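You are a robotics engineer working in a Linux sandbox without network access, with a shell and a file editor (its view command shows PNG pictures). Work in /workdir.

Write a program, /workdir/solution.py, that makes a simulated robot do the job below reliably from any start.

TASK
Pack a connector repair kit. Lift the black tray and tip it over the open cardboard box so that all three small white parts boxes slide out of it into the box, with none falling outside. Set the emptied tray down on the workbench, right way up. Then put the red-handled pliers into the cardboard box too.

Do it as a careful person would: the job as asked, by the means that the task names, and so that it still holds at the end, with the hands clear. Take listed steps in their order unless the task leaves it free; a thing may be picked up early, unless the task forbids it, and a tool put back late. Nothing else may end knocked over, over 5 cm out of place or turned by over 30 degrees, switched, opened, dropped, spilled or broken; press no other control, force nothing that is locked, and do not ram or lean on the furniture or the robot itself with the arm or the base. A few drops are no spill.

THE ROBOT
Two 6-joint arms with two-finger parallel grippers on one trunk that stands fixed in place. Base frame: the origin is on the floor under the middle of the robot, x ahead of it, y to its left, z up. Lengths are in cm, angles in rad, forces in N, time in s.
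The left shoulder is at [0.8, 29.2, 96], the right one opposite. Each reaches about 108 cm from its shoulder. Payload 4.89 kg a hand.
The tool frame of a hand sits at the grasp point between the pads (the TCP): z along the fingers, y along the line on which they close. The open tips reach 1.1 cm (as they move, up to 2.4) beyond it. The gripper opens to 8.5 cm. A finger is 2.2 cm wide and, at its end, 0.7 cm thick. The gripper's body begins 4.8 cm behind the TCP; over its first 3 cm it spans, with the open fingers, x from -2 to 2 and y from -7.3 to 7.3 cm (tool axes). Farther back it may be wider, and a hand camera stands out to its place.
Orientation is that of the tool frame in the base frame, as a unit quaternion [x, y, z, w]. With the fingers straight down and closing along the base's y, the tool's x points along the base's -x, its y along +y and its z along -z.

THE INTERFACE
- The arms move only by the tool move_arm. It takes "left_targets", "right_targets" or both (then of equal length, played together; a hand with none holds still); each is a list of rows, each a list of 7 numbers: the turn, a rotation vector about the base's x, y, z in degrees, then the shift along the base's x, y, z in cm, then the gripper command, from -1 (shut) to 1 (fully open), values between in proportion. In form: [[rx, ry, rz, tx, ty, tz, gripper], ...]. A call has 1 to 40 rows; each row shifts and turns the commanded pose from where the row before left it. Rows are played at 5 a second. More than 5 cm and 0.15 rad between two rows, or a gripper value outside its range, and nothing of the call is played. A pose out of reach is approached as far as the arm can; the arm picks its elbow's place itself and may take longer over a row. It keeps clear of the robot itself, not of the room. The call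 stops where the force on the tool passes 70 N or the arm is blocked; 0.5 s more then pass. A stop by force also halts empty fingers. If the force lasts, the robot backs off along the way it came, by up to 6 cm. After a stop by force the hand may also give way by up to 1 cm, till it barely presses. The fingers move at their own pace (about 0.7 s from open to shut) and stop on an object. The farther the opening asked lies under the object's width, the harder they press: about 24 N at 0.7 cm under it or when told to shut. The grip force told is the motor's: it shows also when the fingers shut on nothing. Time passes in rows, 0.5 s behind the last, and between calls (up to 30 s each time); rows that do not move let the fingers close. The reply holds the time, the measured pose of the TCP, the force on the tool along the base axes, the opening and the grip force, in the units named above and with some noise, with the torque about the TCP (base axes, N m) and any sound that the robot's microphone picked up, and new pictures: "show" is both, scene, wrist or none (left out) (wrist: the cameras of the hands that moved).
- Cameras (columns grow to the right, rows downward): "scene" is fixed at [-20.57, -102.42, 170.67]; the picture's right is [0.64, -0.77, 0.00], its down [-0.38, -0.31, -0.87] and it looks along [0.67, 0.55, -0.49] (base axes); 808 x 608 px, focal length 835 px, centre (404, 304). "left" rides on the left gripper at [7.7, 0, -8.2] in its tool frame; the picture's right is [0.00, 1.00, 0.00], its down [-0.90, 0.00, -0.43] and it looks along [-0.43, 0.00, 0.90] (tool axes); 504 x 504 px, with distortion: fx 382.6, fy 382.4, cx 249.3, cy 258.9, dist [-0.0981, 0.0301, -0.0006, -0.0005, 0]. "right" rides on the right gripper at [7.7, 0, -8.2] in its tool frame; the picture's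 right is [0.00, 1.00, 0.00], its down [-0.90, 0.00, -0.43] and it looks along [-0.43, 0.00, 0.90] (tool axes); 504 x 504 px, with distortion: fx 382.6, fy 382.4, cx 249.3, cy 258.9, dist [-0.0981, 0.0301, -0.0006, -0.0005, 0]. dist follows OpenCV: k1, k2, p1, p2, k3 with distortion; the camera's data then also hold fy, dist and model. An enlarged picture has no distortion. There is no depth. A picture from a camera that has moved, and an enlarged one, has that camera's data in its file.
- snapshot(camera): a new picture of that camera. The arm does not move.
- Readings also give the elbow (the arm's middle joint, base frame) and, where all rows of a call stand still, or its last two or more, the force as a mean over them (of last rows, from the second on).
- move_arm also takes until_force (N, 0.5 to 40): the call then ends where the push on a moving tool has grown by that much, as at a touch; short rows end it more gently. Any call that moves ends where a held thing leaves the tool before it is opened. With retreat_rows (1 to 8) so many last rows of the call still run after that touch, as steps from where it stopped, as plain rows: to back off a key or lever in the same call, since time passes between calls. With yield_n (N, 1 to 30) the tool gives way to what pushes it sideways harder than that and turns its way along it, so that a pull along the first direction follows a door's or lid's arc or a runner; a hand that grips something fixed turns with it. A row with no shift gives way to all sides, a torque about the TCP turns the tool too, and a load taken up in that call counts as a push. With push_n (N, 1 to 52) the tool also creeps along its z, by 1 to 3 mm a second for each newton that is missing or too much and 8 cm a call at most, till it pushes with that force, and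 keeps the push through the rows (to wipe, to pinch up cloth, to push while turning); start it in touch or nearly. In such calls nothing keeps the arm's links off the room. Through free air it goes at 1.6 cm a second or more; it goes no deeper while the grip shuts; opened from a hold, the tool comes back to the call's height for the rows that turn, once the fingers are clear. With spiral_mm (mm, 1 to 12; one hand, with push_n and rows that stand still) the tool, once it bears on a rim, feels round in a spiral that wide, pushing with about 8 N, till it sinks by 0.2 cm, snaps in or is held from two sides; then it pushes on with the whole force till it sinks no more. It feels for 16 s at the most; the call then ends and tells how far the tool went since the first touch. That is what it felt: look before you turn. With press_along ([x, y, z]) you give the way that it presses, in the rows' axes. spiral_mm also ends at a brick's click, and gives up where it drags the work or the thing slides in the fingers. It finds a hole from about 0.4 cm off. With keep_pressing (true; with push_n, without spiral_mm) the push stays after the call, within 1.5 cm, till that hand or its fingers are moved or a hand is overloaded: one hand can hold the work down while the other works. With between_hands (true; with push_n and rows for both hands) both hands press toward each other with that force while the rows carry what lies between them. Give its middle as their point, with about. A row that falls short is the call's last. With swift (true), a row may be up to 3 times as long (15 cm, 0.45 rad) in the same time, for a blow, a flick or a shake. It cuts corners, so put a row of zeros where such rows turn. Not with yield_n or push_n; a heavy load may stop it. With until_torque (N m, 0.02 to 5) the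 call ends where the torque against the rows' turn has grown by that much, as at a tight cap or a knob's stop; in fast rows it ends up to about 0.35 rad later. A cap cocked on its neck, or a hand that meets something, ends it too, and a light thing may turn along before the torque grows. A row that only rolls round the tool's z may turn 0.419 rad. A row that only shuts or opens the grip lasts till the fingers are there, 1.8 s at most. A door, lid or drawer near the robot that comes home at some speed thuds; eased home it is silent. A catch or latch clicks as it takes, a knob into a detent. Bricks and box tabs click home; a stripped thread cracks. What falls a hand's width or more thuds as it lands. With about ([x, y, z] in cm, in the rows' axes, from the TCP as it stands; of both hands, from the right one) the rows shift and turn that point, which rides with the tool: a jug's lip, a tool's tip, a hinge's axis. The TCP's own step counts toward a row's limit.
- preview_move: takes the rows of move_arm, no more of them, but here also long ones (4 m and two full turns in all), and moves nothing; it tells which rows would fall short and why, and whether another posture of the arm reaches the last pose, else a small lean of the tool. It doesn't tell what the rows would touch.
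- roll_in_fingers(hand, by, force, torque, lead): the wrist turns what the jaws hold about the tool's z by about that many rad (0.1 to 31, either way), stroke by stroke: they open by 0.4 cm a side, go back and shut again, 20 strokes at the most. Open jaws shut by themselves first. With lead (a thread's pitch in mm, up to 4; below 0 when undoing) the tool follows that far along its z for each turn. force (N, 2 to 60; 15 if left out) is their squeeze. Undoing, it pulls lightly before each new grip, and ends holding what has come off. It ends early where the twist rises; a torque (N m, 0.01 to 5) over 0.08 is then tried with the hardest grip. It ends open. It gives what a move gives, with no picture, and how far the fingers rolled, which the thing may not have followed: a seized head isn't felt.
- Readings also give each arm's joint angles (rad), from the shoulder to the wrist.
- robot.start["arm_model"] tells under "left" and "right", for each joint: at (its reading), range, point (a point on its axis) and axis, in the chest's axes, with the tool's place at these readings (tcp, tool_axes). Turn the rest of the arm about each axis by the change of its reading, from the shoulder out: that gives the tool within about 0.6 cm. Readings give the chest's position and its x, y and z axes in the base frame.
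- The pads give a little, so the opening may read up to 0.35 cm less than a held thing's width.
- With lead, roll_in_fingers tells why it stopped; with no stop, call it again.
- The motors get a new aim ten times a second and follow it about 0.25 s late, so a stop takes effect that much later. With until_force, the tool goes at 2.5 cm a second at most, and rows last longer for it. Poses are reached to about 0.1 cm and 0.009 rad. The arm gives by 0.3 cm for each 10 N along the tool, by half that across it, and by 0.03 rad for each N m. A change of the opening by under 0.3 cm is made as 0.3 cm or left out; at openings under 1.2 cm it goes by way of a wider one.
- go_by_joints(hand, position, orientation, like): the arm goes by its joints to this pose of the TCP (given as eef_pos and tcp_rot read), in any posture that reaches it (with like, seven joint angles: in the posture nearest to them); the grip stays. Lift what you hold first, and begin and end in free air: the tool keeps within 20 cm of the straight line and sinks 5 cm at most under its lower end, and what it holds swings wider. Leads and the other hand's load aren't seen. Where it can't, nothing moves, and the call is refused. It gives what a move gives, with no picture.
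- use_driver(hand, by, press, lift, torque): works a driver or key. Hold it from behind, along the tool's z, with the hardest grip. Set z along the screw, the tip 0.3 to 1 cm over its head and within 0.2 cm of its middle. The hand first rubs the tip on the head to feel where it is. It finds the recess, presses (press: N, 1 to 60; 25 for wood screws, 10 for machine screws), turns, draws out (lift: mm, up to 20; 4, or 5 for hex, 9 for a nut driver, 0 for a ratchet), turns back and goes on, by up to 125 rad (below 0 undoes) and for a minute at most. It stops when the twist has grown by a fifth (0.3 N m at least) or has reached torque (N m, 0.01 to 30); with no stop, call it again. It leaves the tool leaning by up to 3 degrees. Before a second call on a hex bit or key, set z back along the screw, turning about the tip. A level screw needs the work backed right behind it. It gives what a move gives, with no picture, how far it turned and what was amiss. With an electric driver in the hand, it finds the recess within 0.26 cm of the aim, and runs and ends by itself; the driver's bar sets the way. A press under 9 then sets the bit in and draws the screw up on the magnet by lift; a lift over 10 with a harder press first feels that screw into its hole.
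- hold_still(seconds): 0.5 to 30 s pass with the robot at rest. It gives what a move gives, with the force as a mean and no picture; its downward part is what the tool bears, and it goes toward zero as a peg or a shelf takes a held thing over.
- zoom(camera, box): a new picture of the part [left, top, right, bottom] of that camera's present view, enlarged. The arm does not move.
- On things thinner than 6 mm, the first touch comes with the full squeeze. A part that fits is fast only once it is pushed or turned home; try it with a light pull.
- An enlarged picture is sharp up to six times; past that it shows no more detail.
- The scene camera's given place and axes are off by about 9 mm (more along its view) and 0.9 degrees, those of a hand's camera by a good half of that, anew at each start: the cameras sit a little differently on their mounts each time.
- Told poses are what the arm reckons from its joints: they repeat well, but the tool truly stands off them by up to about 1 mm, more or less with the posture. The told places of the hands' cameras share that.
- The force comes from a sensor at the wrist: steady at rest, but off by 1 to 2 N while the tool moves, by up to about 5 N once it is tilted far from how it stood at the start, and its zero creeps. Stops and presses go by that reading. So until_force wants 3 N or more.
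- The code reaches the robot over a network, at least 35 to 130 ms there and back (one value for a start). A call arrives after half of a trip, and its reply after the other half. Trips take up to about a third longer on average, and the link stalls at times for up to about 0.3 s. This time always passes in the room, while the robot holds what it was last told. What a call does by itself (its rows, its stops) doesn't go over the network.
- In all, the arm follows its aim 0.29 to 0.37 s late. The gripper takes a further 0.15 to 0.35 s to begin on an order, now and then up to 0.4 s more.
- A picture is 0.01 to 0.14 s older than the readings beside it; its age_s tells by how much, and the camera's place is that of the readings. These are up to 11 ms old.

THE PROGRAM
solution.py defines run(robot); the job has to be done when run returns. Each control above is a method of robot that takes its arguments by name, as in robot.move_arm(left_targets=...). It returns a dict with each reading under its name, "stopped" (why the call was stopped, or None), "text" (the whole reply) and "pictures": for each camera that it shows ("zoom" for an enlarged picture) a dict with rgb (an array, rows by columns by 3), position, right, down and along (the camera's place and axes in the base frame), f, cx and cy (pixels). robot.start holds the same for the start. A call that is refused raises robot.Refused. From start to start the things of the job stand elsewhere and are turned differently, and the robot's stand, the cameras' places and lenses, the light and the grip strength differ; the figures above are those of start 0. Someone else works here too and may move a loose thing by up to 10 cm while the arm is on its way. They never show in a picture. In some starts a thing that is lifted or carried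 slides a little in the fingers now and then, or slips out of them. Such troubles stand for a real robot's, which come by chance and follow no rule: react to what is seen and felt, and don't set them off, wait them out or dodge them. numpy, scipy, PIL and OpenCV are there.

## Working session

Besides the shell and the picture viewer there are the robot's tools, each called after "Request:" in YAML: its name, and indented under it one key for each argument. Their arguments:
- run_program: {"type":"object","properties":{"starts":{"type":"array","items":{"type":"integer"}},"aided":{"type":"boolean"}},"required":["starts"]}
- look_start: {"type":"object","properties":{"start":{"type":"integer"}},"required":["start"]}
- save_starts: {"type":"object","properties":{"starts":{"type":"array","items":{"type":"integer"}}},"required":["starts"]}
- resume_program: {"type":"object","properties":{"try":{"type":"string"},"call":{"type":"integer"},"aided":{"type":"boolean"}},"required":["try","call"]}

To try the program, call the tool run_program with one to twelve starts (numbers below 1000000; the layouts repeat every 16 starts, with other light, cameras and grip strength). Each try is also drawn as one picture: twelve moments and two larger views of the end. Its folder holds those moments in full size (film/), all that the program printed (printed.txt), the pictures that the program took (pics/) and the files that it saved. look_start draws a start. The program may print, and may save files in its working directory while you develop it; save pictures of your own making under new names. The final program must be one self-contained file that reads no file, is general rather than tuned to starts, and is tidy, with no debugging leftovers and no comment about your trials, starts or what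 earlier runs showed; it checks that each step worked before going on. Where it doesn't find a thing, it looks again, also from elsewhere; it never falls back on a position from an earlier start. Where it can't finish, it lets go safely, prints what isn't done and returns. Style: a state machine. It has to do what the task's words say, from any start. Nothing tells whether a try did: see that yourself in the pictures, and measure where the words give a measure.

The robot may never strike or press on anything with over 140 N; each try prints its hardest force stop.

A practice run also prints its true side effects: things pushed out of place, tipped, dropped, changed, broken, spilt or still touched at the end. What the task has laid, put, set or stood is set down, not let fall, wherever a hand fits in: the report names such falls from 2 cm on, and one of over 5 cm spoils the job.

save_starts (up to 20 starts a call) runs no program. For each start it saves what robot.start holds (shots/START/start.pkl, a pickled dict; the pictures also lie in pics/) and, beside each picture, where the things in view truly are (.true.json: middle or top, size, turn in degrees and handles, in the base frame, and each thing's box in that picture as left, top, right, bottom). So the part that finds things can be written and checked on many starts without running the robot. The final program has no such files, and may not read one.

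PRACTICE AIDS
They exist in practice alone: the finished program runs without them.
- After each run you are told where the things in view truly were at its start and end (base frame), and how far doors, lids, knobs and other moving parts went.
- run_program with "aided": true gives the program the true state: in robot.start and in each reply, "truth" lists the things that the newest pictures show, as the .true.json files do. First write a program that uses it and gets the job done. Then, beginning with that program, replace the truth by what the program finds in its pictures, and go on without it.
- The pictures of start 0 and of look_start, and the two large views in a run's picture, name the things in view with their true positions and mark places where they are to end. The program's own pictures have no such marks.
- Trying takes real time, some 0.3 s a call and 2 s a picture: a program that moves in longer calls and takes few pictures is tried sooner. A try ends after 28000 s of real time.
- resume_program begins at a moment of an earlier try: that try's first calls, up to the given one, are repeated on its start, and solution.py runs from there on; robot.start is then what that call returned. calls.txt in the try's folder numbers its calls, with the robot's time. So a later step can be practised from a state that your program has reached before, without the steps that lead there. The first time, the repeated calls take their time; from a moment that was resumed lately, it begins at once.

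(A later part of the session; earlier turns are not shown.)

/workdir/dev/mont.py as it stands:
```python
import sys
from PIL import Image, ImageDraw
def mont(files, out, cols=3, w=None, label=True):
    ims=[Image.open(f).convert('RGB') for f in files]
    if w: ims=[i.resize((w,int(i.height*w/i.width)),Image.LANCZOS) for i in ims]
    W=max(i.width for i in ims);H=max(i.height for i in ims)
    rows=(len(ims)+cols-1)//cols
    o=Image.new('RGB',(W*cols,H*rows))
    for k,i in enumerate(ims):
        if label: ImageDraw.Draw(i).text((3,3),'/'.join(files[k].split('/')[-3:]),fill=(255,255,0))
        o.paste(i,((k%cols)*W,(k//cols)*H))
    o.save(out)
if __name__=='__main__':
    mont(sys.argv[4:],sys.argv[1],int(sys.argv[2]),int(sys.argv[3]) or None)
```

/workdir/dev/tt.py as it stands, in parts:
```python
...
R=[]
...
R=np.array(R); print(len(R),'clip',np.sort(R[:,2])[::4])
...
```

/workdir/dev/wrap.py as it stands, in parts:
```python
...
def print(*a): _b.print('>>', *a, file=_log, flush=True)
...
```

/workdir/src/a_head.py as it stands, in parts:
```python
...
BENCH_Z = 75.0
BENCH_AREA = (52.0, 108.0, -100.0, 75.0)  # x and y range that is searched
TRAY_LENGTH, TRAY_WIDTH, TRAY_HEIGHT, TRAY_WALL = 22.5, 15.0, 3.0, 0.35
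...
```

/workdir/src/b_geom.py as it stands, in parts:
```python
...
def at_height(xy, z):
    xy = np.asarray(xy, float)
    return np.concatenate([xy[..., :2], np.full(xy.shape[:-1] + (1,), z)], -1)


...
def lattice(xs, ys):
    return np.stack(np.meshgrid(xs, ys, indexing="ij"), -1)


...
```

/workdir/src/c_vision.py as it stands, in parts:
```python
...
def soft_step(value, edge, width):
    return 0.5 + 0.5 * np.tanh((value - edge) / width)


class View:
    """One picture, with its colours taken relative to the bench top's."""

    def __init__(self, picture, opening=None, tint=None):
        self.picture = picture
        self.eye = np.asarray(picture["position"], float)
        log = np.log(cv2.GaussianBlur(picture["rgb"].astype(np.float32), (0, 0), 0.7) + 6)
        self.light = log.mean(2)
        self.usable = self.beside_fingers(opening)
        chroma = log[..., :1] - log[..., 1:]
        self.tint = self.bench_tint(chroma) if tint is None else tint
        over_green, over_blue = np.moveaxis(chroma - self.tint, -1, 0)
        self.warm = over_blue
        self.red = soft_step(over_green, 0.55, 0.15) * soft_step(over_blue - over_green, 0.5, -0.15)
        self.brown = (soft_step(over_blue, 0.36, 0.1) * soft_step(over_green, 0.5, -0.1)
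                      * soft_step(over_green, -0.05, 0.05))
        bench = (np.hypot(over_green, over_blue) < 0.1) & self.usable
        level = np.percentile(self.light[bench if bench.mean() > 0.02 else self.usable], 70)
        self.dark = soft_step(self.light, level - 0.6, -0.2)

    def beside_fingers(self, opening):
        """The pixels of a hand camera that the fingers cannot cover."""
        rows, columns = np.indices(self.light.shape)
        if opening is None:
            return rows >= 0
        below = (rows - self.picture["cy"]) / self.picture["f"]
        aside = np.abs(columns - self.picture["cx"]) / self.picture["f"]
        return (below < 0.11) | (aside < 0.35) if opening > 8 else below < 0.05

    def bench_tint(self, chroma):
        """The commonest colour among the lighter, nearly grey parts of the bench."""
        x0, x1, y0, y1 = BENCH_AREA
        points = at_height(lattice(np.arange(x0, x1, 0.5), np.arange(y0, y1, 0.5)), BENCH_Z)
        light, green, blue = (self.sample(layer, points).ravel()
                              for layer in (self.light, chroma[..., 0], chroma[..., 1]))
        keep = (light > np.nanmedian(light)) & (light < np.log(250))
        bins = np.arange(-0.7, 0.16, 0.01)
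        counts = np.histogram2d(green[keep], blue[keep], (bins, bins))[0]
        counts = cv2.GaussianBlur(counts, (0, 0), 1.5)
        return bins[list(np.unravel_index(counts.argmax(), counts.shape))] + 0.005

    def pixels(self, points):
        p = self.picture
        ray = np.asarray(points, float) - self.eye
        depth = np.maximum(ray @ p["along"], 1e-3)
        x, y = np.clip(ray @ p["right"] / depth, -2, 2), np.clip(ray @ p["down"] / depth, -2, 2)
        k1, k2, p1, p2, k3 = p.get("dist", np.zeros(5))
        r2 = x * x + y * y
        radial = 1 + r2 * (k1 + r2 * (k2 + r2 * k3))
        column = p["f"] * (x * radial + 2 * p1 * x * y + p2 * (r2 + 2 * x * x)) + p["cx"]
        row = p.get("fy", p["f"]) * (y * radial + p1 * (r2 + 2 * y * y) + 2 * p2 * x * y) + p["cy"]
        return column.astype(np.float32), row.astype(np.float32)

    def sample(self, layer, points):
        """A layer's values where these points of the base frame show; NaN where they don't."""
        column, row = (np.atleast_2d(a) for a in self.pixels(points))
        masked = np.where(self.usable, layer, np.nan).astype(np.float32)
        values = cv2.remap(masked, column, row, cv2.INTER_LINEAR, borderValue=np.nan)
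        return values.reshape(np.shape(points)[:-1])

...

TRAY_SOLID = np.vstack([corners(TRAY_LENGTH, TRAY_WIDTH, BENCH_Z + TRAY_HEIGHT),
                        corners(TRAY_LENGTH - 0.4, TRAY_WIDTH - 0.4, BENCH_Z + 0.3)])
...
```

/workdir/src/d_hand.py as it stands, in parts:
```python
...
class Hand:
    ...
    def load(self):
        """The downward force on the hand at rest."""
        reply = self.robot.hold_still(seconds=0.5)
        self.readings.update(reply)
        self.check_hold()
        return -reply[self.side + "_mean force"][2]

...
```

```bash
cd /workdir; cat src/d_hand.py src/e_job.py
```

```text
# -------------------------------------------------------------------------------------- moving

FINGERS_DOWN = np.diag([-1.0, 1.0, -1.0])
FULL_OPENING = 8.5
CAMERA_MOUNT = np.array([7.7, 0.0, -8.2])
CLEAR_SIGHT = 0.22  # from the tool's z to the middle of what the fingers leave of the picture
ARM_LENGTH, WRIST_ASIDE, WRIST_LINK, TOOL_LENGTH = 81.7, 13.3, 10.0, 24.2
TRAVEL_Z = 104.0  # an empty hand crosses the bench no lower than this
# Balls (tool x, y, z, radius) that enclose a half-open hand.
HAND_BALLS = np.array([[0, 3.6, 0.5, 1.3], [0, -3.6, 0.5, 1.3], [0, 4.9, -5, 1.9], [0, -4.9, -5, 1.9],
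                       [0, 0, -10, 4.3], [0, 0, -15, 4.5], [7.7, 0, -8.5, 3.2]])


class Setback(Exception):
    """A step did not work out; the state machine looks again and repeats it."""


class Slipped(Setback):
    """The held thing has left the fingers."""


def pose_at(position, yaw=0.0, lean=(0.0, 0.0)):
    return np.array([*position, *lean, yaw], float)


def axes_of(pose):
    return Rotation.from_rotvec([*pose[3:5], 0]).as_matrix() @ turn("z", pose[5]) @ FINGERS_DOWN


def raised(pose, height):
    return pose + [0, 0, height, 0, 0, 0]


def lean_toward(yaw, angle):
    """The lean that swings the fingertips toward this heading."""
    return angle * heading(yaw - np.pi / 2)


def tip_reach(opening):
    """How far the fingertips stand beyond the TCP."""
    return np.sqrt(5.7 ** 2 - (opening / 2 - 0.55) ** 2) - 3.27


def camera_pose(eye, target, yaw):
    """The pose from which the hand camera, at `eye`, has `target` in the clear part of its view."""
    sight = np.asarray(target, float) - eye
    sight /= np.linalg.norm(sight)
    ahead = np.arctan2(sight[:2] @ heading(yaw), -sight[2]) - CLEAR_SIGHT
    aside = np.arcsin(sight[:2] @ heading(yaw + np.pi / 2))
    pose = pose_at(eye, yaw, lean_toward(yaw, ahead) + lean_toward(yaw + np.pi / 2, aside))
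    pose[:3] -= axes_of(pose) @ CAMERA_MOUNT
    return pose


def gap_to_box(pose, box):
    """The least distance between a hand and the walls and flaps of the cardboard box."""
    centres = to_local(box, pose[:3] + HAND_BALLS[:, :3] @ axes_of(pose).T)
    plan = rectangle_distance(centres, BOX_LENGTH, BOX_WIDTH)
    plan = np.maximum.reduce([plan - FLAP_OUT, -plan - BOX_WALL, np.zeros(len(plan))])
    return (np.hypot(plan, np.maximum(centres[:, 2] - RIM_Z, 0)) - HAND_BALLS[:, 3]).min()


class Hand:
    """One arm with its gripper and camera.  `readings` is shared and kept up to date."""

    def __init__(self, robot, side, readings):
        self.robot, self.side, self.readings = robot, side, readings
        self.base = np.add(readings["chest position"], readings["arm_model"][side]["point"][0])
        self.asked_opening = FULL_OPENING
        self.held_width = None
        self.tint = None

    @property
    def pose(self):
        axes = Rotation.from_quat(self.readings[self.side + "_tcp_rot"]).as_matrix()
        _, _, z, w = Rotation.from_matrix(axes @ FINGERS_DOWN).as_quat()
        yaw = wrap(2 * np.arctan2(z, w))
        lean = Rotation.from_matrix(axes @ FINGERS_DOWN @ turn("z", -yaw)).as_rotvec()
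        return pose_at(self.readings[self.side + "_eef_pos"], yaw, lean[:2])

    @property
    def opening(self):
        return self.readings[self.side + "_gripper_width"]

    def spare_reach(self, pose):
        """How much farther the arm could stretch at this pose."""
        along = axes_of(pose)[:, 2]
        wrist = pose[:3] - TOOL_LENGTH * along - self.base
        bearing = np.arctan2(wrist[1], wrist[0]) + np.sign(self.base[1]) * np.arcsin(
            min(1.0, WRIST_ASIDE / np.linalg.norm(wrist[:2])))
        link = np.cross(along, [*heading(bearing + np.pi / 2), 0])
        wrist -= WRIST_LINK * link / np.linalg.norm(link)
        return ARM_LENGTH - np.hypot(wrist[:2] @ heading(bearing), wrist[2])

    def within_reach(self, pose, spare=2.0):
        """The pose, drawn toward the robot as far as the arm needs."""
        pose = pose.copy()
        inward = (self.base - pose[:3])[:2]
        for _ in range(80):
            if self.spare_reach(pose) >= spare:
                break
            pose[:2] += 0.5 * inward / np.linalg.norm(inward)
        return pose

    def play(self, rows, **options):
        """Send rows of turns and shifts; returns why the arm stopped early, or None."""
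        grip = 2 * self.asked_opening / FULL_OPENING - 1
        rows = [[*map(float, row), grip] for row in rows]
        for first in range(0, len(rows), 40):
            reply = self.robot.move_arm(**{self.side + "_targets": rows[first:first + 40]}, **options)
            self.readings.update(reply)
            self.check_hold()
            if reply["stopped"]:
                return reply["stopped"]
        return None

    def rows_through(self, poses, step, swing):
        rows, last = [], self.pose
        for pose in poses:
            change = pose - last
            count = max(np.linalg.norm(change[:3]) / step, np.linalg.norm(change[3:]) / swing)
            stops = np.linspace(last, pose, max(int(np.ceil(count)), 1) + 1)
            for a, b in zip(stops, stops[1:]):
                rotation = Rotation.from_matrix(axes_of(b) @ axes_of(a).T).as_rotvec(degrees=True)
                rows.append([*rotation, *(b - a)[:3]])
            last = pose
        return rows

    def move(self, *poses, step=4.0, swing=0.12):
        """Go through these poses in free air, and check that the hand arrived."""
        stopped = self.play(self.rows_through(poses, step, swing) + [np.zeros(6)])
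        miss = self.pose - poses[-1]
        if np.linalg.norm(miss[:3]) > 1.5 or np.linalg.norm(miss[3:]) > 0.08:
            raise Setback(f"the {self.side} hand did not arrive ({stopped})")

    def feel(self, *poses, force, step=0.5):
        """Go slowly through these poses; True if the hand met something on the way."""
        return self.play(self.rows_through(poses, step, 0.03), until_force=force) is not None

    def travel(self, pose, height=TRAVEL_Z):
        """Go to a pose by way of a safe height."""
        here = self.pose
        if min(here[2], pose[2]) >= height:
            return self.move(pose)
        overhead = [self.within_reach(raised(p, max(height - p[2], 0))) for p in (here, pose)]
        return self.move(*overhead, pose)

    def open_to(self, opening):
        self.asked_opening, self.held_width = opening, None
        self.play([np.zeros(6)] * 2)

    def grip(self, least, most):
        """Shut the fingers; True if they stopped on something of the expected width."""
        self.open_to(0.0)
        if least < self.opening < most:
            self.held_width = self.opening
        return self.held_width is not None

    def check_hold(self):
        if self.held_width is not None and self.opening < 0.4 * self.held_width:
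            self.held_width = None
            raise Slipped(f"the {self.side} hand lost what it held")

    def load(self):
        """The downward force on the hand at rest."""
        reply = self.robot.hold_still(seconds=0.5)
        self.readings.update(reply)
        self.check_hold()
        return -reply[self.side + "_mean force"][2]

    def look(self):
        picture = self.robot.snapshot(camera=self.side)["pictures"][self.side]
        view = View(picture, self.opening, self.tint)
        self.tint = view.tint
        return view

    def look_from(self, eye, target, yaw=0.0):
        if self.held_width is None:
            if self.pose[2] < TRAVEL_Z - 10:
                self.move(self.within_reach(raised(self.pose, TRAVEL_Z - self.pose[2])))
            self.asked_opening = FULL_OPENING
        self.travel(self.within_reach(camera_pose(np.asarray(eye, float), target, yaw)))
        return self.look()


# ------------------------------------------------------------------------------------- the job

TRAY_RIM_Z = BENCH_Z + TRAY_HEIGHT
WALL_OPENING = 2.5  # lets one finger pass between the tray's wall and the parts boxes
CARRY_Z = RIM_Z + 7.0  # of the tray's rim, on the way to the box
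# Tilt of the tray (degrees), and its lip's offset beyond the box's middle and height over the rim.
# The wrist hangs low when the tray is upright, which sets the height.
POUR_PATH = np.array([[40, -6, 8], [65, -1.5, 9.5], [90, 3, 11], [108, 3, 11], [120, 3, 15]], float)
PLIERS_GRIP = 0.4  # along the pliers from their middle: the front of the handles, near the balance
PLIERS_OPENING = 6.6
PLIERS_CARRY_Z = RIM_Z + 11.0
MOST_VISITS = 7  # of any one state


class Job:
    """The state machine.  Each state is a method that returns the next state."""

    def __init__(self, robot):
        readings = dict(robot.start)
        self.left, self.right = Hand(robot, "left", readings), Hand(robot, "right", readings)
        self.tray = self.box = self.pliers = None
        self.pinch = None  # the pose in which the left hand took the tray
        self.contents = None
        self.open_items = ["the parts boxes are not all in the cardboard box",
                           "the emptied tray is not set down",
                           "the pliers are not in the cardboard box"]

    def run(self):
        state, visits = self.survey, {}
        while state is not None:
            visits[state] = visits.get(state, 0) + 1
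            if visits[state] > MOST_VISITS:
                return self.give_up(f"{state.__name__} kept failing")
            try:
                state = state()
            except Slipped as slip:
                print(f"{state.__name__}: {slip}")
                state = self.grip_pliers if state in (self.grip_pliers, self.lay_pliers) else self.grip_tray
            except Setback as setback:
                print(f"{state.__name__}: {setback}")
        print("Done.")

    def give_up(self, reason):
        print("Not done:", reason, self.open_items)

    # ---- looking

    def rest(self, hand):
        """Draw a hand back to where it overlooks its half of the bench."""
        y = hand.base[1] * 0.75
        return hand.look_from((54, y, 132), (76, y, BENCH_Z))

    def search(self, hand, find, guess, name):
        """Look for a thing where it was last seen, then all along the hand's part of the bench."""
        if guess is not None:
            for back, height in ((7, 114), (16, 128)):
                target = at_height(guess, BENCH_Z)
                place = find(hand.look_from((guess[0] - back, guess[1], height), target))
                if place is not None:
                    return place
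        for offset in (-10, -32, 14):
            y = hand.base[1] + np.sign(hand.base[1]) * offset
            place = find(hand.look_from((56, y, 132), (78, y, BENCH_Z)))
            if place is not None:
                return place
        raise Setback(f"{name} not found")

    def look_into_box(self):
        """Find the box from above with the right hand and note what lies in it."""
        guesses = [] if self.box is None else [self.box[:2]]
        for x, y in guesses + [(76, -8), (76, -28), (76, 8)]:
            for _ in range(2):
                view = self.right.look_from((x - 11, y - 3, 127), (x, y, RIM_Z))
                box = find_box(view)
                if box is None:
                    break
                self.box, self.contents = box, contents_of_box(view, box)
                if np.hypot(box[0] - x, box[1] - y) < 4:
                    break
                x, y = box[:2]
            if box is not None:
                return view
        raise Setback("cardboard box not found")

    def watch_box(self, hand):
        """Put a hand beside the box, out of the other's way, with the box in its view."""
        side = np.sign(hand.base[1])
        eye = (self.box[0] - 12, self.box[1] + side * 36, 130)
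        return hand.look_from(eye, at_height(self.box, RIM_Z - 2), -side * np.radians(70))

    def box_has_moved(self, hand, view=None):
        """Check the box's place with the watching hand, and take over a new one."""
        view = view or hand.look()
        fit = fit_box(view, self.box, (2.5, 1.5, 0.8))
        if fit.support > 0.55 and fit.weakest > 0.25 and not moved(self.box, fit.place, 2.0, 0.1):
            return False
        box = find_box(view)
        if box is None:
            raise Setback("cardboard box out of sight")
        has_moved, self.box = moved(self.box, box, 2.0, 0.1), box
        return has_moved

    # ---- the tray

    def survey(self):
        self.tray = find_tray(self.rest(self.left))
        self.pliers = find_pliers(self.rest(self.right))
        self.look_into_box()
        self.watch_box(self.right)
        return self.grip_tray

    def pinch_pose(self, tray, height):
        """Over the middle of the tray's far long wall."""
        outward = wrap(tray[2] + np.pi / 2, np.pi)
        wall = tray[:2] + (TRAY_WIDTH - TRAY_WALL) / 2 * heading(outward)
        return pose_at(at_height(wall, height), outward + np.pi / 2)

    def tray_pose(self, lip, outward, tilt):
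        """The left hand's pose that puts the middle of the tray's free long edge at `lip`."""
        lean = lean_toward(outward, tilt)
        held = at_height((TRAY_WIDTH - TRAY_WALL) * heading(outward), self.pinch[2] - TRAY_RIM_Z)
        return pose_at(lip + Rotation.from_rotvec([*lean, 0]).apply(held), outward + np.pi / 2, lean)

    def grip_tray(self):
        hand = self.left
        self.tray = self.search(hand, find_tray, self.tray, "tray")
        hand.travel(self.pinch_pose(self.tray, TRAY_RIM_Z + 5.5))
        fit = fit_tray(hand.look(), self.tray)
        if fit.weakest < 0.5 or moved(self.tray, fit.place, 2.5, 0.1):
            raise Setback("the tray is no longer where it was seen")
        self.tray = fit.place
        hand.asked_opening = WALL_OPENING
        hand.move(self.pinch_pose(self.tray, TRAY_RIM_Z + 4.5), step=0.4)
        on_floor = BENCH_Z + TRAY_WALL + tip_reach(WALL_OPENING)
        hand.feel(self.pinch_pose(self.tray, on_floor - 1.0), force=4.0)
        if hand.pose[2] > on_floor + 1.0:
            raise Setback("a finger landed on something")
        hand.move(raised(hand.pose, 0.3))
        empty = hand.load()
        if not hand.grip(0.12, 0.8):
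            hand.open_to(WALL_OPENING)
            raise Setback("the tray's wall is not between the fingers")
        self.pinch = hand.pose
        hand.move(raised(self.pinch, 3.0), step=1.0)
        print("tray weighs", hand.load() - empty)
        return self.tip_tray

    def pour_poses(self, tilts):
        outward = wrap(self.box[2] + np.pi / 2, np.pi)
        poses = []
        for tilt in tilts:
            beyond, over = (np.interp(tilt, POUR_PATH[:, 0], POUR_PATH[:, i]) for i in (1, 2))
            lip = at_height(self.box[:2] + beyond * heading(outward), RIM_Z + over)
            poses.append(self.tray_pose(lip, outward, np.radians(tilt)))
        return poses

    def carry_poses(self):
        """From over the tray's place on the bench to the start of the pour."""
        start = self.left.within_reach(raised(self.pinch, CARRY_Z - TRAY_RIM_Z))
        end = self.pour_poses(POUR_PATH[:1, 0])[0]
        return [self.left.within_reach(pose, 1.0) for pose in np.linspace(start, end, 9)]

    def tip_tray(self):
        hand = self.left
        self.box_has_moved(self.right)
        hand.move(*self.carry_poses(), step=2.5, swing=0.08)
        hand.move(*self.pour_poses([40, 52, 65, 78, 88]), step=2.5, swing=0.08)
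        while self.box_has_moved(self.right):
            self.watch_box(self.right)
            hand.move(*self.pour_poses([88]), step=2.0, swing=0.08)
        hand.move(*self.pour_poses([96, 102, 108]), swing=0.025)
        hand.move(*self.pour_poses([114, 120]), swing=0.05)
        hand.move(*self.pour_poses([108, 90, 78, 65, 52, 40]), step=3.0, swing=0.1)
        return self.set_tray_down

    def set_tray_down(self):
        hand = self.left
        hand.move(*self.carry_poses()[::-1], raised(self.pinch, 3.0), step=3.0, swing=0.1)
        hand.feel(raised(self.pinch, -1.5), force=4.0)
        print("set down at", hand.pose[2] - self.pinch[2])
        hand.open_to(WALL_OPENING)
        hand.move(raised(hand.pose, 6.0), step=2.0)
        return self.check_tray

    def check_tray(self):
        view = self.left.look_from((self.tray[0] - 7, self.tray[1], 114), at_height(self.tray, BENCH_Z))
        tray = find_tray(view)
        print("parts in tray", parts_in_tray(view, tray))
        self.look_into_box()
        print("in box", self.contents.sum() * BOX_CELL ** 2)
        self.watch_box(self.left)
        return self.grip_pliers

    # ---- the pliers

    def pliers_pose(self, pliers, height):
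        """Across the handles, with the hand camera on the side where it has room."""
        position = at_height(to_base(pliers, [PLIERS_GRIP, 0]), BENCH_Z + 2.3)
        poses = [pose_at(position, wrap(pliers[2] + half)) for half in (0, np.pi)]
        best = min((pose for pose in poses if abs(pose[5]) < 2.45),
                   key=lambda pose: abs(pose[5]) - min(gap_to_box(pose, self.box), 3.0))
        return raised(best, height - best[2])

    def grip_pliers(self):
        hand = self.right
        self.pliers = self.search(hand, find_pliers, self.pliers, "pliers")
        above = self.pliers_pose(self.pliers, BENCH_Z + 7.0)
        hand.travel(above)
        fit = fit_pliers(hand.look(), self.pliers)
        if fit.support < 0.6 or moved(self.pliers, fit.place, 2.0, 0.12, 2 * np.pi):
            raise Setback("the pliers are no longer where they were seen")
        above[:2] = to_base(fit.place, [PLIERS_GRIP, 0])
        above[5] += wrap(fit.place[2] - self.pliers[2])
        self.pliers = fit.place
        hand.asked_opening = PLIERS_OPENING
        hand.move(raised(above, -2.0), step=0.7)
        on_bench = BENCH_Z + tip_reach(PLIERS_OPENING)
        hand.feel(raised(above, on_bench - 1.0 - above[2]), force=4.0)
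        if hand.pose[2] > on_bench + 0.8:
            raise Setback("a finger landed on something")
        hand.move(raised(hand.pose, 0.5))
        empty = hand.load()
        if not hand.grip(3.0, 5.6):
            hand.open_to(PLIERS_OPENING)
            raise Setback("the pliers are not between the fingers")
        self.grip_height = hand.pose[2] - BENCH_Z
        hand.move(raised(hand.pose, 3.0), step=1.0)
        print("pliers weigh", hand.load() - empty)
        hand.look()
        return self.lay_pliers

    def resting_poses(self):
        """Poses in which the pliers would lie flat in the box, the best first."""
        hand = self.right
        forward = np.sign(np.cos(hand.pose[5] - self.pliers[2]))
        along, across = np.arange(-9, 8.5, 0.5), np.arange(-2, 2.1, 0.5)
        taken = self.contents.astype(np.float32)
        options = []
        for slant in np.radians([0, -12, 12, -24, 24]):
            yaw = np.sign(hand.pose[5] or 1) * np.pi / 2
            yaw += wrap(self.box[2] - yaw, np.pi) + slant
            for spot in lattice(np.arange(-3, 3.1), np.arange(-5, 5.1)).reshape(-1, 2):
                position = to_base(self.box, spot)
                pose = pose_at(at_height(position, BENCH_Z + 3), yaw)
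                lying = np.append(position, yaw + (forward < 0) * np.pi)
                under = to_local(self.box, to_base(lying, lattice(along, across)))
                gap = min(gap_to_box(pose, self.box),
                          -rectangle_distance(under, BOX_LENGTH, BOX_WIDTH).max() - BOX_WALL)
                if gap < 1.5:
                    continue
                cells = np.round((under - BOX_FLOOR[0, 0]) / BOX_CELL).astype(int)
                borne = taken[cells[..., 0], cells[..., 1]]
                support = min(borne[along < -2].mean(), borne[along > 2].mean()) + borne.mean()
                options.append((support + 0.08 * min(gap, 4) - 0.2 * abs(slant), pose))
        return [pose for _, pose in sorted(options, key=lambda option: -option[0])]

    def lay_pliers(self):
        hand = self.right
        self.box_has_moved(self.left)
        pose = self.resting_poses()[0]
        overhead = hand.within_reach(raised(pose, PLIERS_CARRY_Z - pose[2]), 1.0)
        hand.move(hand.within_reach(raised(hand.pose, PLIERS_CARRY_Z - hand.pose[2])), overhead,
                  step=3.0, swing=0.1)
        self.box_has_moved(self.left)
        hand.look()
        hand.move(raised(pose, RIM_Z + 5 - pose[2]), step=2.0)
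        hand.feel(raised(pose, -2.0), force=4.0)
        print("touch at", hand.pose[2] - self.grip_height - BENCH_Z)
        hand.look()
        hand.open_to(hand.opening + 1.6)
        hand.move(raised(hand.pose, 5.0), step=1.5)
        hand.move(overhead, step=3.0)
        return self.check_box

    def check_box(self):
        self.rest(self.left)
        view = self.look_into_box()
        print("pliers", find_pliers(view, BENCH_Z + 4.5), self.box)
        self.rest(self.right)
        return None


def run(robot):
    Job(robot).run()
```

```bash
cd /workdir; cat dev/build.sh dev/wrap.py dev/tv.py dev/tt.py dev/dbg.py dev/data.py
```

```text
#!/bin/bash
cd /workdir; cat src/[a-e]_*.py > solution.py; [ "$1" = final ] || cat dev/wrap.py >> solution.py; python3 -m py_compile solution.py && echo built


# ---- development wrapper
import builtins as _b, pickle as _pk, sys as _sys, traceback as _tb
_log = open('log.txt', 'w')
def print(*a): _b.print('>>', *a, file=_log, flush=True)
class _Spy:
    def __init__(s, robot):
        s._r = robot; s.start = robot.start; s.Refused = robot.Refused; s.n = 0; s.last = {}; s.pics = []
    def __getattr__(s, name):
        f = getattr(s._r, name)
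        def call(**k):
            r = f(**k); s.n += 1
            fr = _sys._getframe(1); names = []
            while fr and fr.f_code.co_name != 'run':
                names.append(fr.f_code.co_name); fr = fr.f_back
            line = f"{s.n} {'<'.join(n for n in names if n not in ('play','call'))} "
            hs = ['left'] if 'left_targets' in k else ['right'] if 'right_targets' in k else ['left', 'right'] if name == 'hold_still' else []
            for h in hs:
                line += f"t={r['t']} {h[0]} {r[h+'_eef_pos']} F{r.get(h+'_mean force') or r[h+'_wrist_force']} T{r[h+'_wrist_torque']} w{r[h+'_gripper_width']} "
            if r.get('stopped'): line += 'STOP ' + r['stopped'][:110]
            if r.get('heard'): line += ' HEARD ' + str(r['heard'])
            for c, p in (r.get('pictures') or {}).items():
                s.pics.append(dict(n=s.n, name=names, cam=c, pic=p, truth=r.get('truth')))
            pb = [(t['centre'], t['tilt']) for t in r.get('truth') or [] if t['name'] == 'parts box']
            for t in r.get('truth') or []:
                if t['name'] in ('black tray', 'pliers', 'open cardboard box'):
                    v = (t['centre'], t['yaw'], t['tilt'])
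                    if s.last.get(t['name']) != v: line += f"\n      {t['name']} {v}"
                    s.last[t['name']] = v
            if len(pb) == 3 and pb != s.last.get('pb'): line += f"\n      parts {pb}"; s.last['pb'] = pb
            _b.print(line, file=_log, flush=True)
            return r
        return call
_run = run
def run(robot):
    spy = _Spy(robot)
    try: _run(spy)
    except Exception: print(_tb.format_exc()); raise
    finally: _pk.dump(spy.pics, open('pics.pkl', 'wb'))
import sys,time,pickle,json,glob,numpy as np, data
exec(''.join(open(f).read() for f in sorted(glob.glob('/workdir/src/[abc]_*.py'))))
def truth(T,name):
    t=[t for t in T if t['name']==name]
    if not t: return None
    t=t[0]; p=np.array([*t['centre'][:2],np.radians(t['yaw'])])
    if name=='pliers': p[:2]=to_base(p,[0,0.75])
    return p
def err(p,t,per=np.pi):
    return None if p is None else np.r_[to_local(t,p[:2]),np.degrees(wrap(p[2]-t[2],per))]
if __name__=='__main__':
  D=data.load(); tint={}; res={}; t0=time.time()
  for d in D:
    k=(d['start'],d['cam']); v=View(d['pic'],d['width'],tint.get(k)); tint[k]=v.tint
    for name,find,fit,per in [('black tray',find_tray,fit_tray,np.pi),('open cardboard box',find_box,fit_box,np.pi),('pliers',find_pliers,fit_pliers,2*np.pi)]:
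        T=[t for e in D if e['start']==d['start'] for t in e['truth']]; t=truth(T,name)
        p=find(v); f=fit(v,t+[0.4,-0.4,0.02])
        res.setdefault((name,d['name']),[]).append((err(p,t,per),f.support,f.seen,err(f.place,t,per)))
  print(time.time()-t0, len(D))
  np.set_printoptions(precision=2,suppress=True)
  for k in sorted(res):
    r=res[k]; E=np.array([e[0] for e in r if e[0] is not None]); S=np.array([e[1:3] for e in r])
    if len(E): print(k,len(E),'mean',E.mean(0),'sd',E.std(0),'max',np.abs(E).max(0),'sup',S.min(0),S.mean(0))
    elif S[:,1].min()>0.15: E=np.array([e[3] for e in r]); print(k,'fit only mean',E.mean(0),'sd',E.std(0),'max',np.abs(E).max(0),'sup',S.min(0),S.mean(0))
from dbg import *
np.set_printoptions(precision=2,suppress=True,linewidth=200)
def mode(c):
    bins=np.arange(-0.9,0.9,0.01); H=cv2.GaussianBlur(np.histogram2d(c[:,0],c[:,1],(bins,bins))[0],(0,0),1.5)
    return bins[list(np.unravel_index(H.argmax(),H.shape))]+0.005
R=[]
for f in sorted(glob.glob('/workdir/shots/*/start.pkl')):
    s=pickle.load(open(f,'rb'))
    T=[t for c in ('scene','left','right') for t in json.load(open(f.replace('start.pkl',f'pics/000_{c}.true.json')))['things']]
    b=truth(T,'open cardboard box')
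    for cam in('left','right'):
        p=s['pictures'][cam]; v=View(p,8.5,np.zeros(2)); rgb_=cv2.GaussianBlur(p['rgb'].astype(np.float32),(0,0),0.7); log=np.log(rgb_+6); ch=log[...,:1]-log[...,1:]
        def S(xs,ys,z=75):
            P=at_height(lattice(xs,ys),z); o=np.stack([v.sample(l,P).ravel() for l in (ch[...,0],ch[...,1],rgb_.max(2))],1); return o[~np.isnan(o[:,0])]
        be=S(np.arange(b[0]-12,b[0]+10,0.5),np.arange(-80,50,0.5)); be=be[be[:,2]>np.median(be[:,2])]; clip=(be[:,2]>250).mean(); be=be[be[:,2]<250]
        fl=S(np.arange(20,50,0.5),np.arange(-80,80,0.5))
        bx=S(np.arange(b[0]-10,b[0]+10,0.5),np.arange(b[1]-10,b[1]+10,0.5),91)
        R.append(np.r_[mode(be) if len(be) else [np.nan]*2,clip,mode(fl),np.percentile(bx[:,1],[5,50]),np.median(bx[:,0])])
R=np.array(R); print(len(R),'clip',np.sort(R[:,2])[::4])
ok=R[:,2]<0.3
print('floor-bench',np.percentile((R[:,3:5]-R[:,:2])[ok],[0,10,50,90,100],axis=0).T)
print('floor',np.percentile(R[:,3:5],[0,10,50,90,100],axis=0).T)
print('box-floor',np.percentile(R[:,5:8]-R[:,[4,4,3]],[0,10,50,90,100],axis=0).T)
from tv import *
from lib import save
def pics(run): return pickle.load(open(glob.glob(f'/workdir/runs/{run}*/pics.pkl')[-1],'rb'))
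def views(run):
    tint={}; out=[]
    for p in pics(run):
        c=p['cam']; v=View(p['pic'],8.5 if 'look_from' in p['name'] or 'box_has_moved' in p['name'] or 'grip_tray' in p['name'] else 3,tint.get(c)); tint[c]=v.tint; out.append((p,v))
    return out
def rgb(a): return np.repeat((np.clip(np.nan_to_num(a),0,1)*255).astype(np.uint8)[...,None],3,2)
import glob,pickle
def load():
    out=[]
    for f in sorted(glob.glob('/workdir/runs/005_*/data.pkl')):
        for d in pickle.load(open(f,'rb')): d['start']=int(f.split('start')[1].split('/')[0]); out.append(d)
    return out
```

```bash
cd /workdir/dev; python3 - <<'E'
import re
s=open('tt.py').read()
s=s.replace("        R.append(","        if len(bx)<30: bx=np.full((1,3),np.nan)\n        R.append(").replace("print('box-floor',np.percentile","print('box-floor',np.nanpercentile")
open('tt.py','w').write(s)
E
python3 tt.py; python3 mont.py /tmp/m.png 6 300 $(for i in 0 1 2 3 4 5 100 101 102 103 104 105; do echo ../shots/$i/pics/000_left.png ../shots/$i/pics/000_right.png; done)
```

```text
72 clip [0.   0.   0.   0.   0.   0.   0.   0.   0.   0.   0.01 0.03 0.04 0.06 0.07 0.1  0.18 0.5 ]
floor-bench [[-0.02 -0.02 -0.01  0.    0.  ]
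 [-0.23 -0.17 -0.16 -0.14 -0.13]]
floor [[-0.23 -0.07 -0.02  0.01  0.06]
 [-0.61 -0.37 -0.3  -0.21 -0.12]]
box-floor [[0.17 0.24 0.7  0.71 0.72]
 [0.7  0.74 0.83 0.86 0.9 ]
 [0.19 0.22 0.25 0.27 0.29]]
```

View /tmp/m.png

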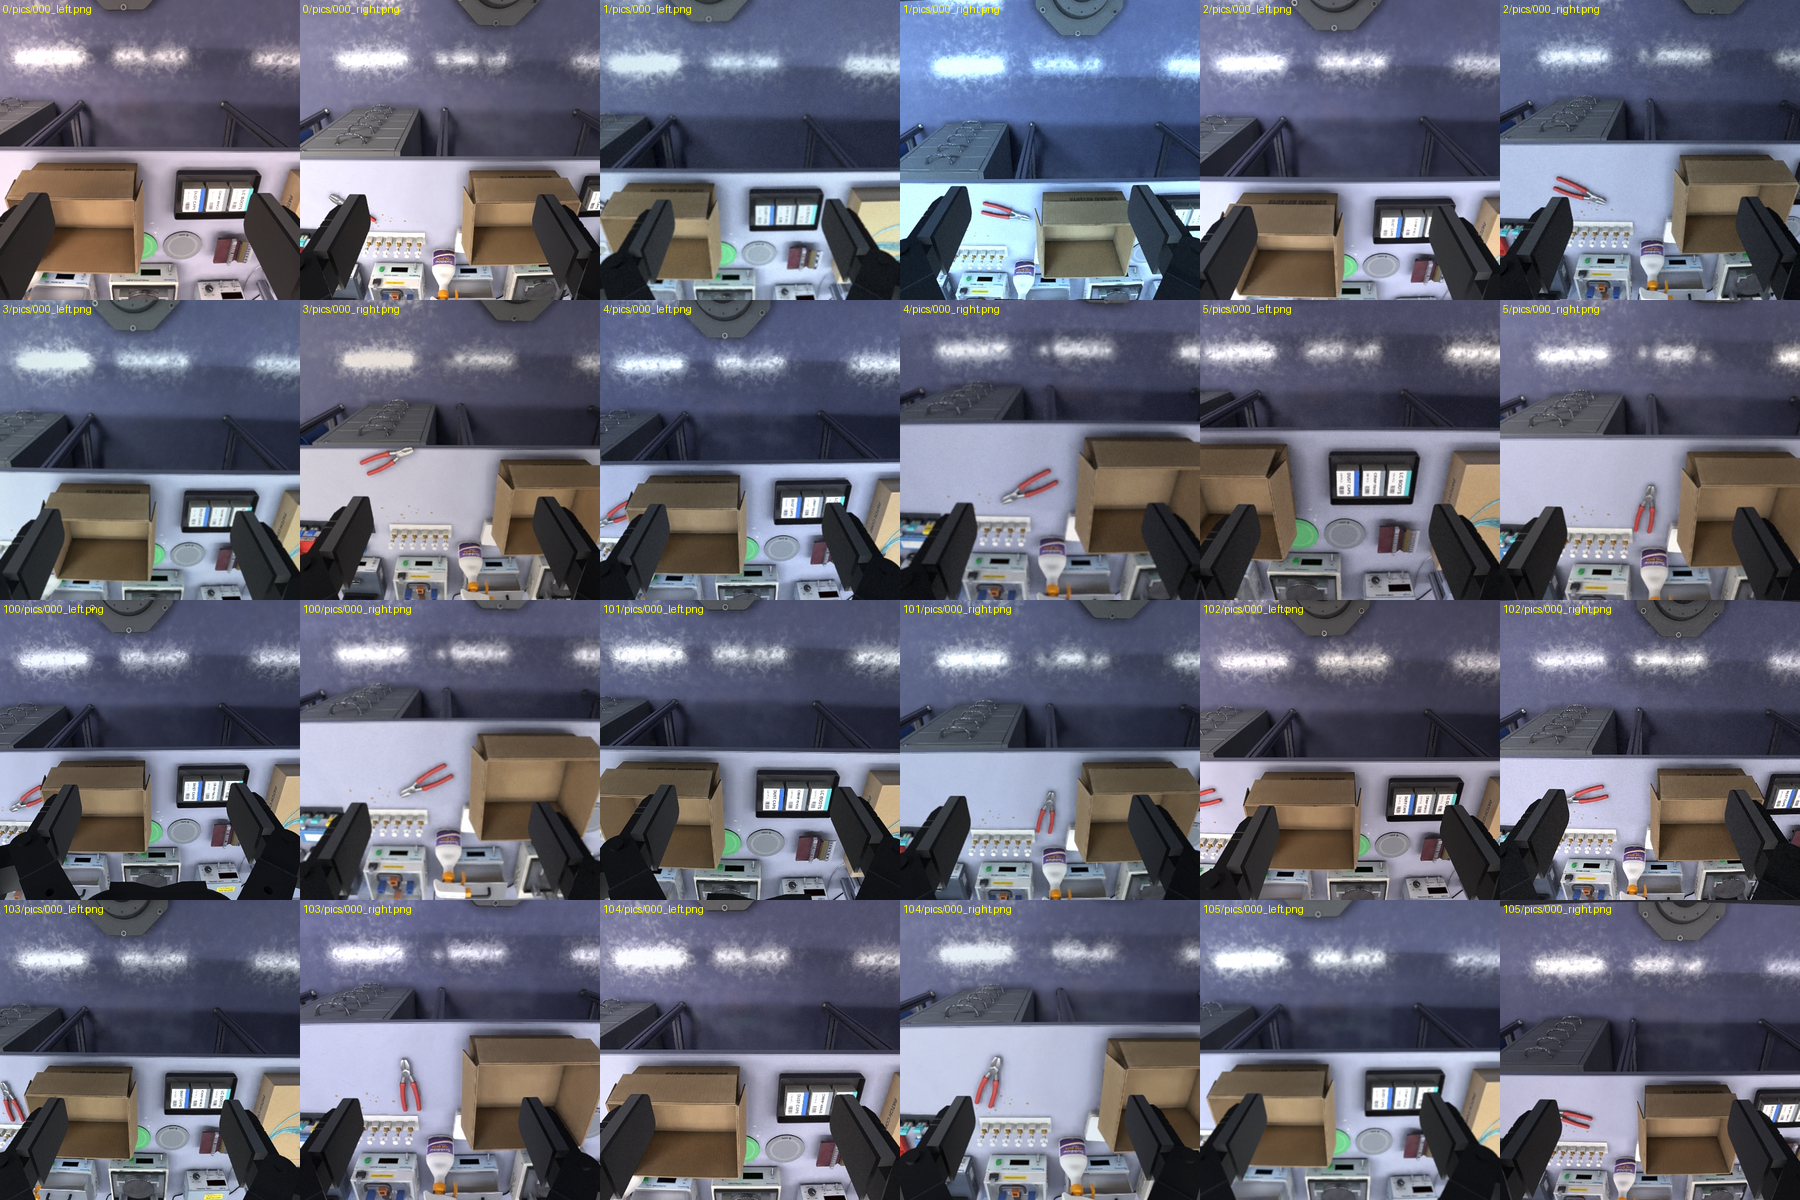

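```bash
cd /workdir; python3 - <<'E'
s=open('src/c_vision.py').read()
a=s.index('class View:'); b=s.index('    def beside_fingers')
s=s[:a]+'''class View:
    """One picture, with its colours taken relative to the bench top's.

    Without a tint, the camera's colour cast is measured on the floor before the bench.
    """

    def __init__(self, picture, opening, tint=None):
        self.picture = picture
        self.eye = np.asarray(picture["position"], float)
        rgb = cv2.GaussianBlur(picture["rgb"].astype(np.float32), (0, 0), 0.7)
        log = np.log(rgb + 6)
        self.light = log.mean(2)
        self.usable = self.beside_fingers(opening)
        chroma = log[..., :1] - log[..., 1:]
        self.tint = self.floor_tint(chroma) - FLOOR_TINT if tint is None else tint
        chroma[rgb[..., 2] > 248] = self.tint
        over_green, over_blue = np.moveaxis(chroma - self.tint, -1, 0)
        self.warm = over_blue
        self.red = soft_step(over_green, 0.55, 0.15) * soft_step(over_blue - over_green, 0.5, -0.15)
        self.brown = (soft_step(over_blue, 0.36, 0.1) * soft_step(over_green, 0.5, -0.1)
                      * soft_step(over_green, -0.05, 0.05))
        bench = (np.hypot(over_green, over_blue) < 0.1) & self.usable
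        level = np.percentile(self.light[bench if bench.mean() > 0.02 else self.usable], 70)
        self.dark = soft_step(self.light, level - 0.6, -0.2)

'''+s[b:]
s=s.replace('''        if opening is None:
            return rows >= 0
''','')
a=s.index('    def bench_tint'); b=s.index('    def pixels')
s=s[:a]+'''    def floor_tint(self, chroma):
        """The commonest colour on the near side of the bench."""
        points = at_height(lattice(np.arange(0, BENCH_AREA[0], 0.5), np.arange(-90, 90, 0.5)), BENCH_Z)
        green, blue = (self.sample(chroma[..., i], points).ravel() for i in (0, 1))
        bins = np.arange(-1.0, 0.5, 0.01)
        counts = cv2.GaussianBlur(np.histogram2d(green, blue, (bins, bins))[0], (0, 0), 1.5)
        return bins[list(np.unravel_index(counts.argmax(), counts.shape))] + 0.005

'''+s[b:]
open('src/c_vision.py','w').write(s)
s=open('src/a_head.py').read()
s=s.replace("TRAY_LENGTH, TRAY_WIDTH","FLOOR_TINT = np.array([-0.01, -0.16])  # log of red over green and over blue, less the bench top's\nTRAY_LENGTH, TRAY_WIDTH")
open('src/a_head.py','w').write(s)
s=open('src/d_hand.py').read()
s=s.replace("        self.tint = None\n",'        self.tint = View(robot.start["pictures"][side], self.opening).tint\n')
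s=s.replace('''        view = View(picture, self.opening, self.tint)
        self.tint = view.tint
        return view
''','''        return View(picture, self.opening, self.tint)
''')
open('src/d_hand.py','w').write(s)
E
cd dev; python3 - <<'E'
import data
D=data.load(); print([(d['name'],d['cam']) for d in D if d['start']==16])
E
ls ../runs/005_start16 ../runs/005_start16/pics
```

```text
[('surveyL', 'left'), ('surveyR', 'right'), ('tray_hi', 'left'), ('tray_mid', 'left'), ('tray_lo', 'left'), ('box', 'right'), ('box_side', 'right'), ('pl_hi', 'right'), ('pl_mid', 'right'), ('pl_lo', 'right')]
../runs/005_start16:
calls.txt
data.pkl
film
film.png
log.txt
pics
printed.txt
solution.py

../runs/005_start16/pics:
000_left.json
000_left.png
000_right.json
000_right.png
000_scene.json
000_scene.png
002_left.json
002_left.png
004_right.json
004_right.png
007_left.json
007_left.png
009_left.json
009_left.png
011_left.json
011_left.png
015_right.json
015_right.png
018_right.json
018_right.png
020_right.json
020_right.png
024_right.json
024_right.png
026_right.json
026_right.png
```

Request:
save_starts:
  starts: [16,17,18,19,20,21,22,23,24,25,26,27]

```text
shots/16: start.pkl, pics/000_scene.true.json, pics/000_right.true.json, pics/000_left.true.json
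shots/17: start.pkl, pics/000_scene.true.json, pics/000_right.true.json, pics/000_left.true.json
shots/18: start.pkl, pics/000_scene.true.json, pics/000_right.true.json, pics/000_left.true.json
shots/19: start.pkl, pics/000_scene.true.json, pics/000_right.true.json, pics/000_left.true.json
shots/20: start.pkl, pics/000_scene.true.json, pics/000_right.true.json, pics/000_left.true.json
shots/21: start.pkl, pics/000_scene.true.json, pics/000_right.true.json, pics/000_left.true.json
shots/22: start.pkl, pics/000_scene.true.json, pics/000_right.true.json, pics/000_left.true.json
shots/23: start.pkl, pics/000_scene.true.json, pics/000_right.true.json, pics/000_left.true.json
shots/24: start.pkl, pics/000_scene.true.json, pics/000_right.true.json, pics/000_left.true.json
shots/25: start.pkl, pics/000_scene.true.json, pics/000_right.true.json, pics/000_left.true.json
shots/26: start.pkl, pics/000_scene.true.json, pics/000_right.true.json, pics/000_left.true.json
shots/27: start.pkl, pics/000_scene.true.json, pics/000_right.true.json, pics/000_left.true.json
```

```bash
cd /workdir/dev; python3 - <<'E'
s=open('tv.py').read()
s=s.replace("if __name__","""def start_tint(start,cam):
    return View(pickle.load(open(f'/workdir/shots/{start}/start.pkl','rb'))['pictures'][cam],8.5).tint
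if __name__""").replace("v=View(d['pic'],d['width'],tint.get(k)); tint[k]=v.tint","tint[k]=tint[k] if k in tint else start_tint(*k); v=View(d['pic'],d['width'],tint[k])")
open('tv.py','w').write(s)
s=open('wrap.py').read()
s=s.replace("s.pics = []","s.pics = [dict(n=0, name=['start'], cam=c, pic=robot.start['pictures'][c], truth=robot.start.get('truth'), w=8.5) for c in ('left','right')]")
s=s.replace("truth=r.get('truth')))","truth=r.get('truth'), w=s.w.get(c)))").replace("s.last = {};","s.last = {}; s.w = {'left':8.5,'right':8.5};")
s=s.replace("            fr = _sys","            s.w.update({h: r[h+'_gripper_width'] for h in s.w if h+'_gripper_width' in r})\n            fr = _sys")
open('wrap.py','w').write(s)
s=open('dbg.py').read()
s=s.replace("8.5 if 'look_from' in p['name'] or 'box_has_moved' in p['name'] or 'grip_tray' in p['name'] else 3","p['w']")
open('dbg.py','w').write(s)
E
python3 tv.py; ./build.sh
```

```text
67.03324508666992 120
('black tray', 'box') fit only mean [ 0.37 -0.47  0.2 ] sd [0.81 0.33 0.35] max [1.71 0.94 0.77] sup [0.97 0.25] [1.   0.27]
('black tray', 'box_side') fit only mean [ 0.61 -0.31 -0.33] sd [0.73 0.45 0.38] max [2.1  0.84 0.85] sup [0.32 1.  ] [0.38 1.  ]
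('black tray', 'surveyL') 12 mean [ 0.14 -0.09  0.04] sd [0.48 0.76 0.22] max [0.82 1.32 0.47] sup [1. 1.] [1. 1.]
('black tray', 'tray_hi') 12 mean [0.06 0.17 0.03] sd [0.61 0.36 0.26] max [1.08 0.67 0.47] sup [1. 1.] [1. 1.]
('black tray', 'tray_mid') 7 mean [-0.42  0.15  0.07] sd [0.34 0.24 0.26] max [0.86 0.41 0.56] sup [0.79 0.46] [0.97 0.61]
('open cardboard box', 'box') 12 mean [-0.06 -0.07  0.03] sd [0.46 0.31 0.34] max [0.93 0.61 0.8 ] sup [0.93 1.  ] [0.94 1.  ]
('open cardboard box', 'box_side') 4 mean [ 0.8  -0.39 -0.34] sd [0.76 0.08 0.25] max [1.93 0.49 0.67] sup [0.92 0.76] [0.92 0.79]
('open cardboard box', 'surveyL') fit only mean [ 0.16  0.23 -0.72] sd [0.78 1.03 0.44] max [1.51 1.78 1.26] sup [0.99 0.33] [1.   0.41]
('open cardboard box', 'surveyR') fit only mean [-0.24 -0.06  0.34] sd [0.7  0.42 0.37] max [1.39 0.9  1.24] sup [0.79 0.18] [0.97 0.34]
('pliers', 'box') 9 mean [ 0.33 -0.12  0.34] sd [0.48 0.44 0.49] max [0.93 0.74 1.15] sup [0. 0.] [0.88 0.81]
('pliers', 'box_side') 8 mean [0.29 0.24 0.32] sd [0.4  0.29 0.59] max [0.92 0.64 1.13] sup [0. 0.] [0.65 0.67]
('pliers', 'pl_hi') 12 mean [ 0.29 -0.03  0.11] sd [0.26 0.36 0.5 ] max [0.7  0.57 0.84] sup [0.93 1.  ] [0.98 1.  ]
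('pliers', 'pl_lo') 12 mean [0.32 0.02 0.08] sd [0.34 0.26 0.41] max [0.99 0.41 0.75] sup [0.92 1.  ] [0.98 1.  ]
('pliers', 'pl_mid') 12 mean [0.25 0.03 0.09] sd [0.29 0.29 0.41] max [0.88 0.46 0.77] sup [0.94 1.  ] [0.98 1.  ]
('pliers', 'surveyR') 12 mean [ 0.31 -0.06  0.12] sd [0.33 0.54 0.68] max [1.11 1.08 1.03] sup [0.9  0.93] [0.95 0.99]
built
```

Request:
run_program:
  starts: [1]
  aided: true

```text
start 1: the program ran to its end; ended at 123 s after 67 calls; force stops 0; side effects: none; picture: runs/009_start1/film.png
truly, at the start (base frame, cm): black tray middle [82.0, 30.0, 76.5], turned -90.0 degrees; open cardboard box middle [83.7, -5.2, 83.0], turned -90.0 degrees; parts box middle [82.0, 36.5, 77.1], turned 0.0 degrees; parts box middle [82.0, 30.0, 77.1], turned 0.0 degrees; parts box middle [82.0, 23.5, 77.1], turned 0.0 degrees; workbench top [82.5, -27.0, 75.0], turned -90.0 degrees; pliers middle [81.9, -31.7, 75.8], turned 74.0 degrees
truly, at the end (base frame, cm): black tray middle [82.0, 30.0, 76.5], turned -90.0 degrees; open cardboard box middle [83.8, -5.2, 83.0], turned -90.0 degrees; parts box middle [82.9, 1.4, 77.3], turned -178.0 degrees; parts box middle [81.9, -5.4, 77.3], turned -176.0 degrees; parts box middle [78.9, -11.2, 77.3], turned 180.0 degrees; workbench top [82.5, -27.0, 75.0], turned -90.0 degrees; pliers middle [81.9, -4.1, 79.9], turned 79.0 degrees
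truly, parts that move: water spray bottle trigger turns from 0 (shut) to 20 (open) degrees: -0 at the start, -0 to -0 on the way, -0 at the end; ferrule polisher power switch turns from 0 (shut) to 48 (open) degrees: -0 at the start, -0 to -0 on the way, -0 at the end; ferrule polisher start button slides from 0 (shut) to 3 (open) mm: -0 at the start, -0 to -0 on the way, -0 at the end; temperature controller heat dial turns from 0 (shut) to 240 (open) degrees: 80 at the start, 80 to 80 on the way, 80 at the end; temperature controller heater switch turns from 0 (shut) to 48 (open) degrees: -0 at the start, -0 to -0 on the way, -0 at the end; temperature controller power switch turns from 0 (shut) to 48 (open) degrees: -0 at the start, -0 to -0 on the way, -0 at the end; ferrule polisher time dial turns from 0 (shut) to 160 (open) degrees: 0 at the start, 0 to 0 on the way, 0 at the end; polisher platen turns from 0 (shut) to 360 (open) degrees: -0 at the start, -0 to -0 on the way, -0 at the end
```

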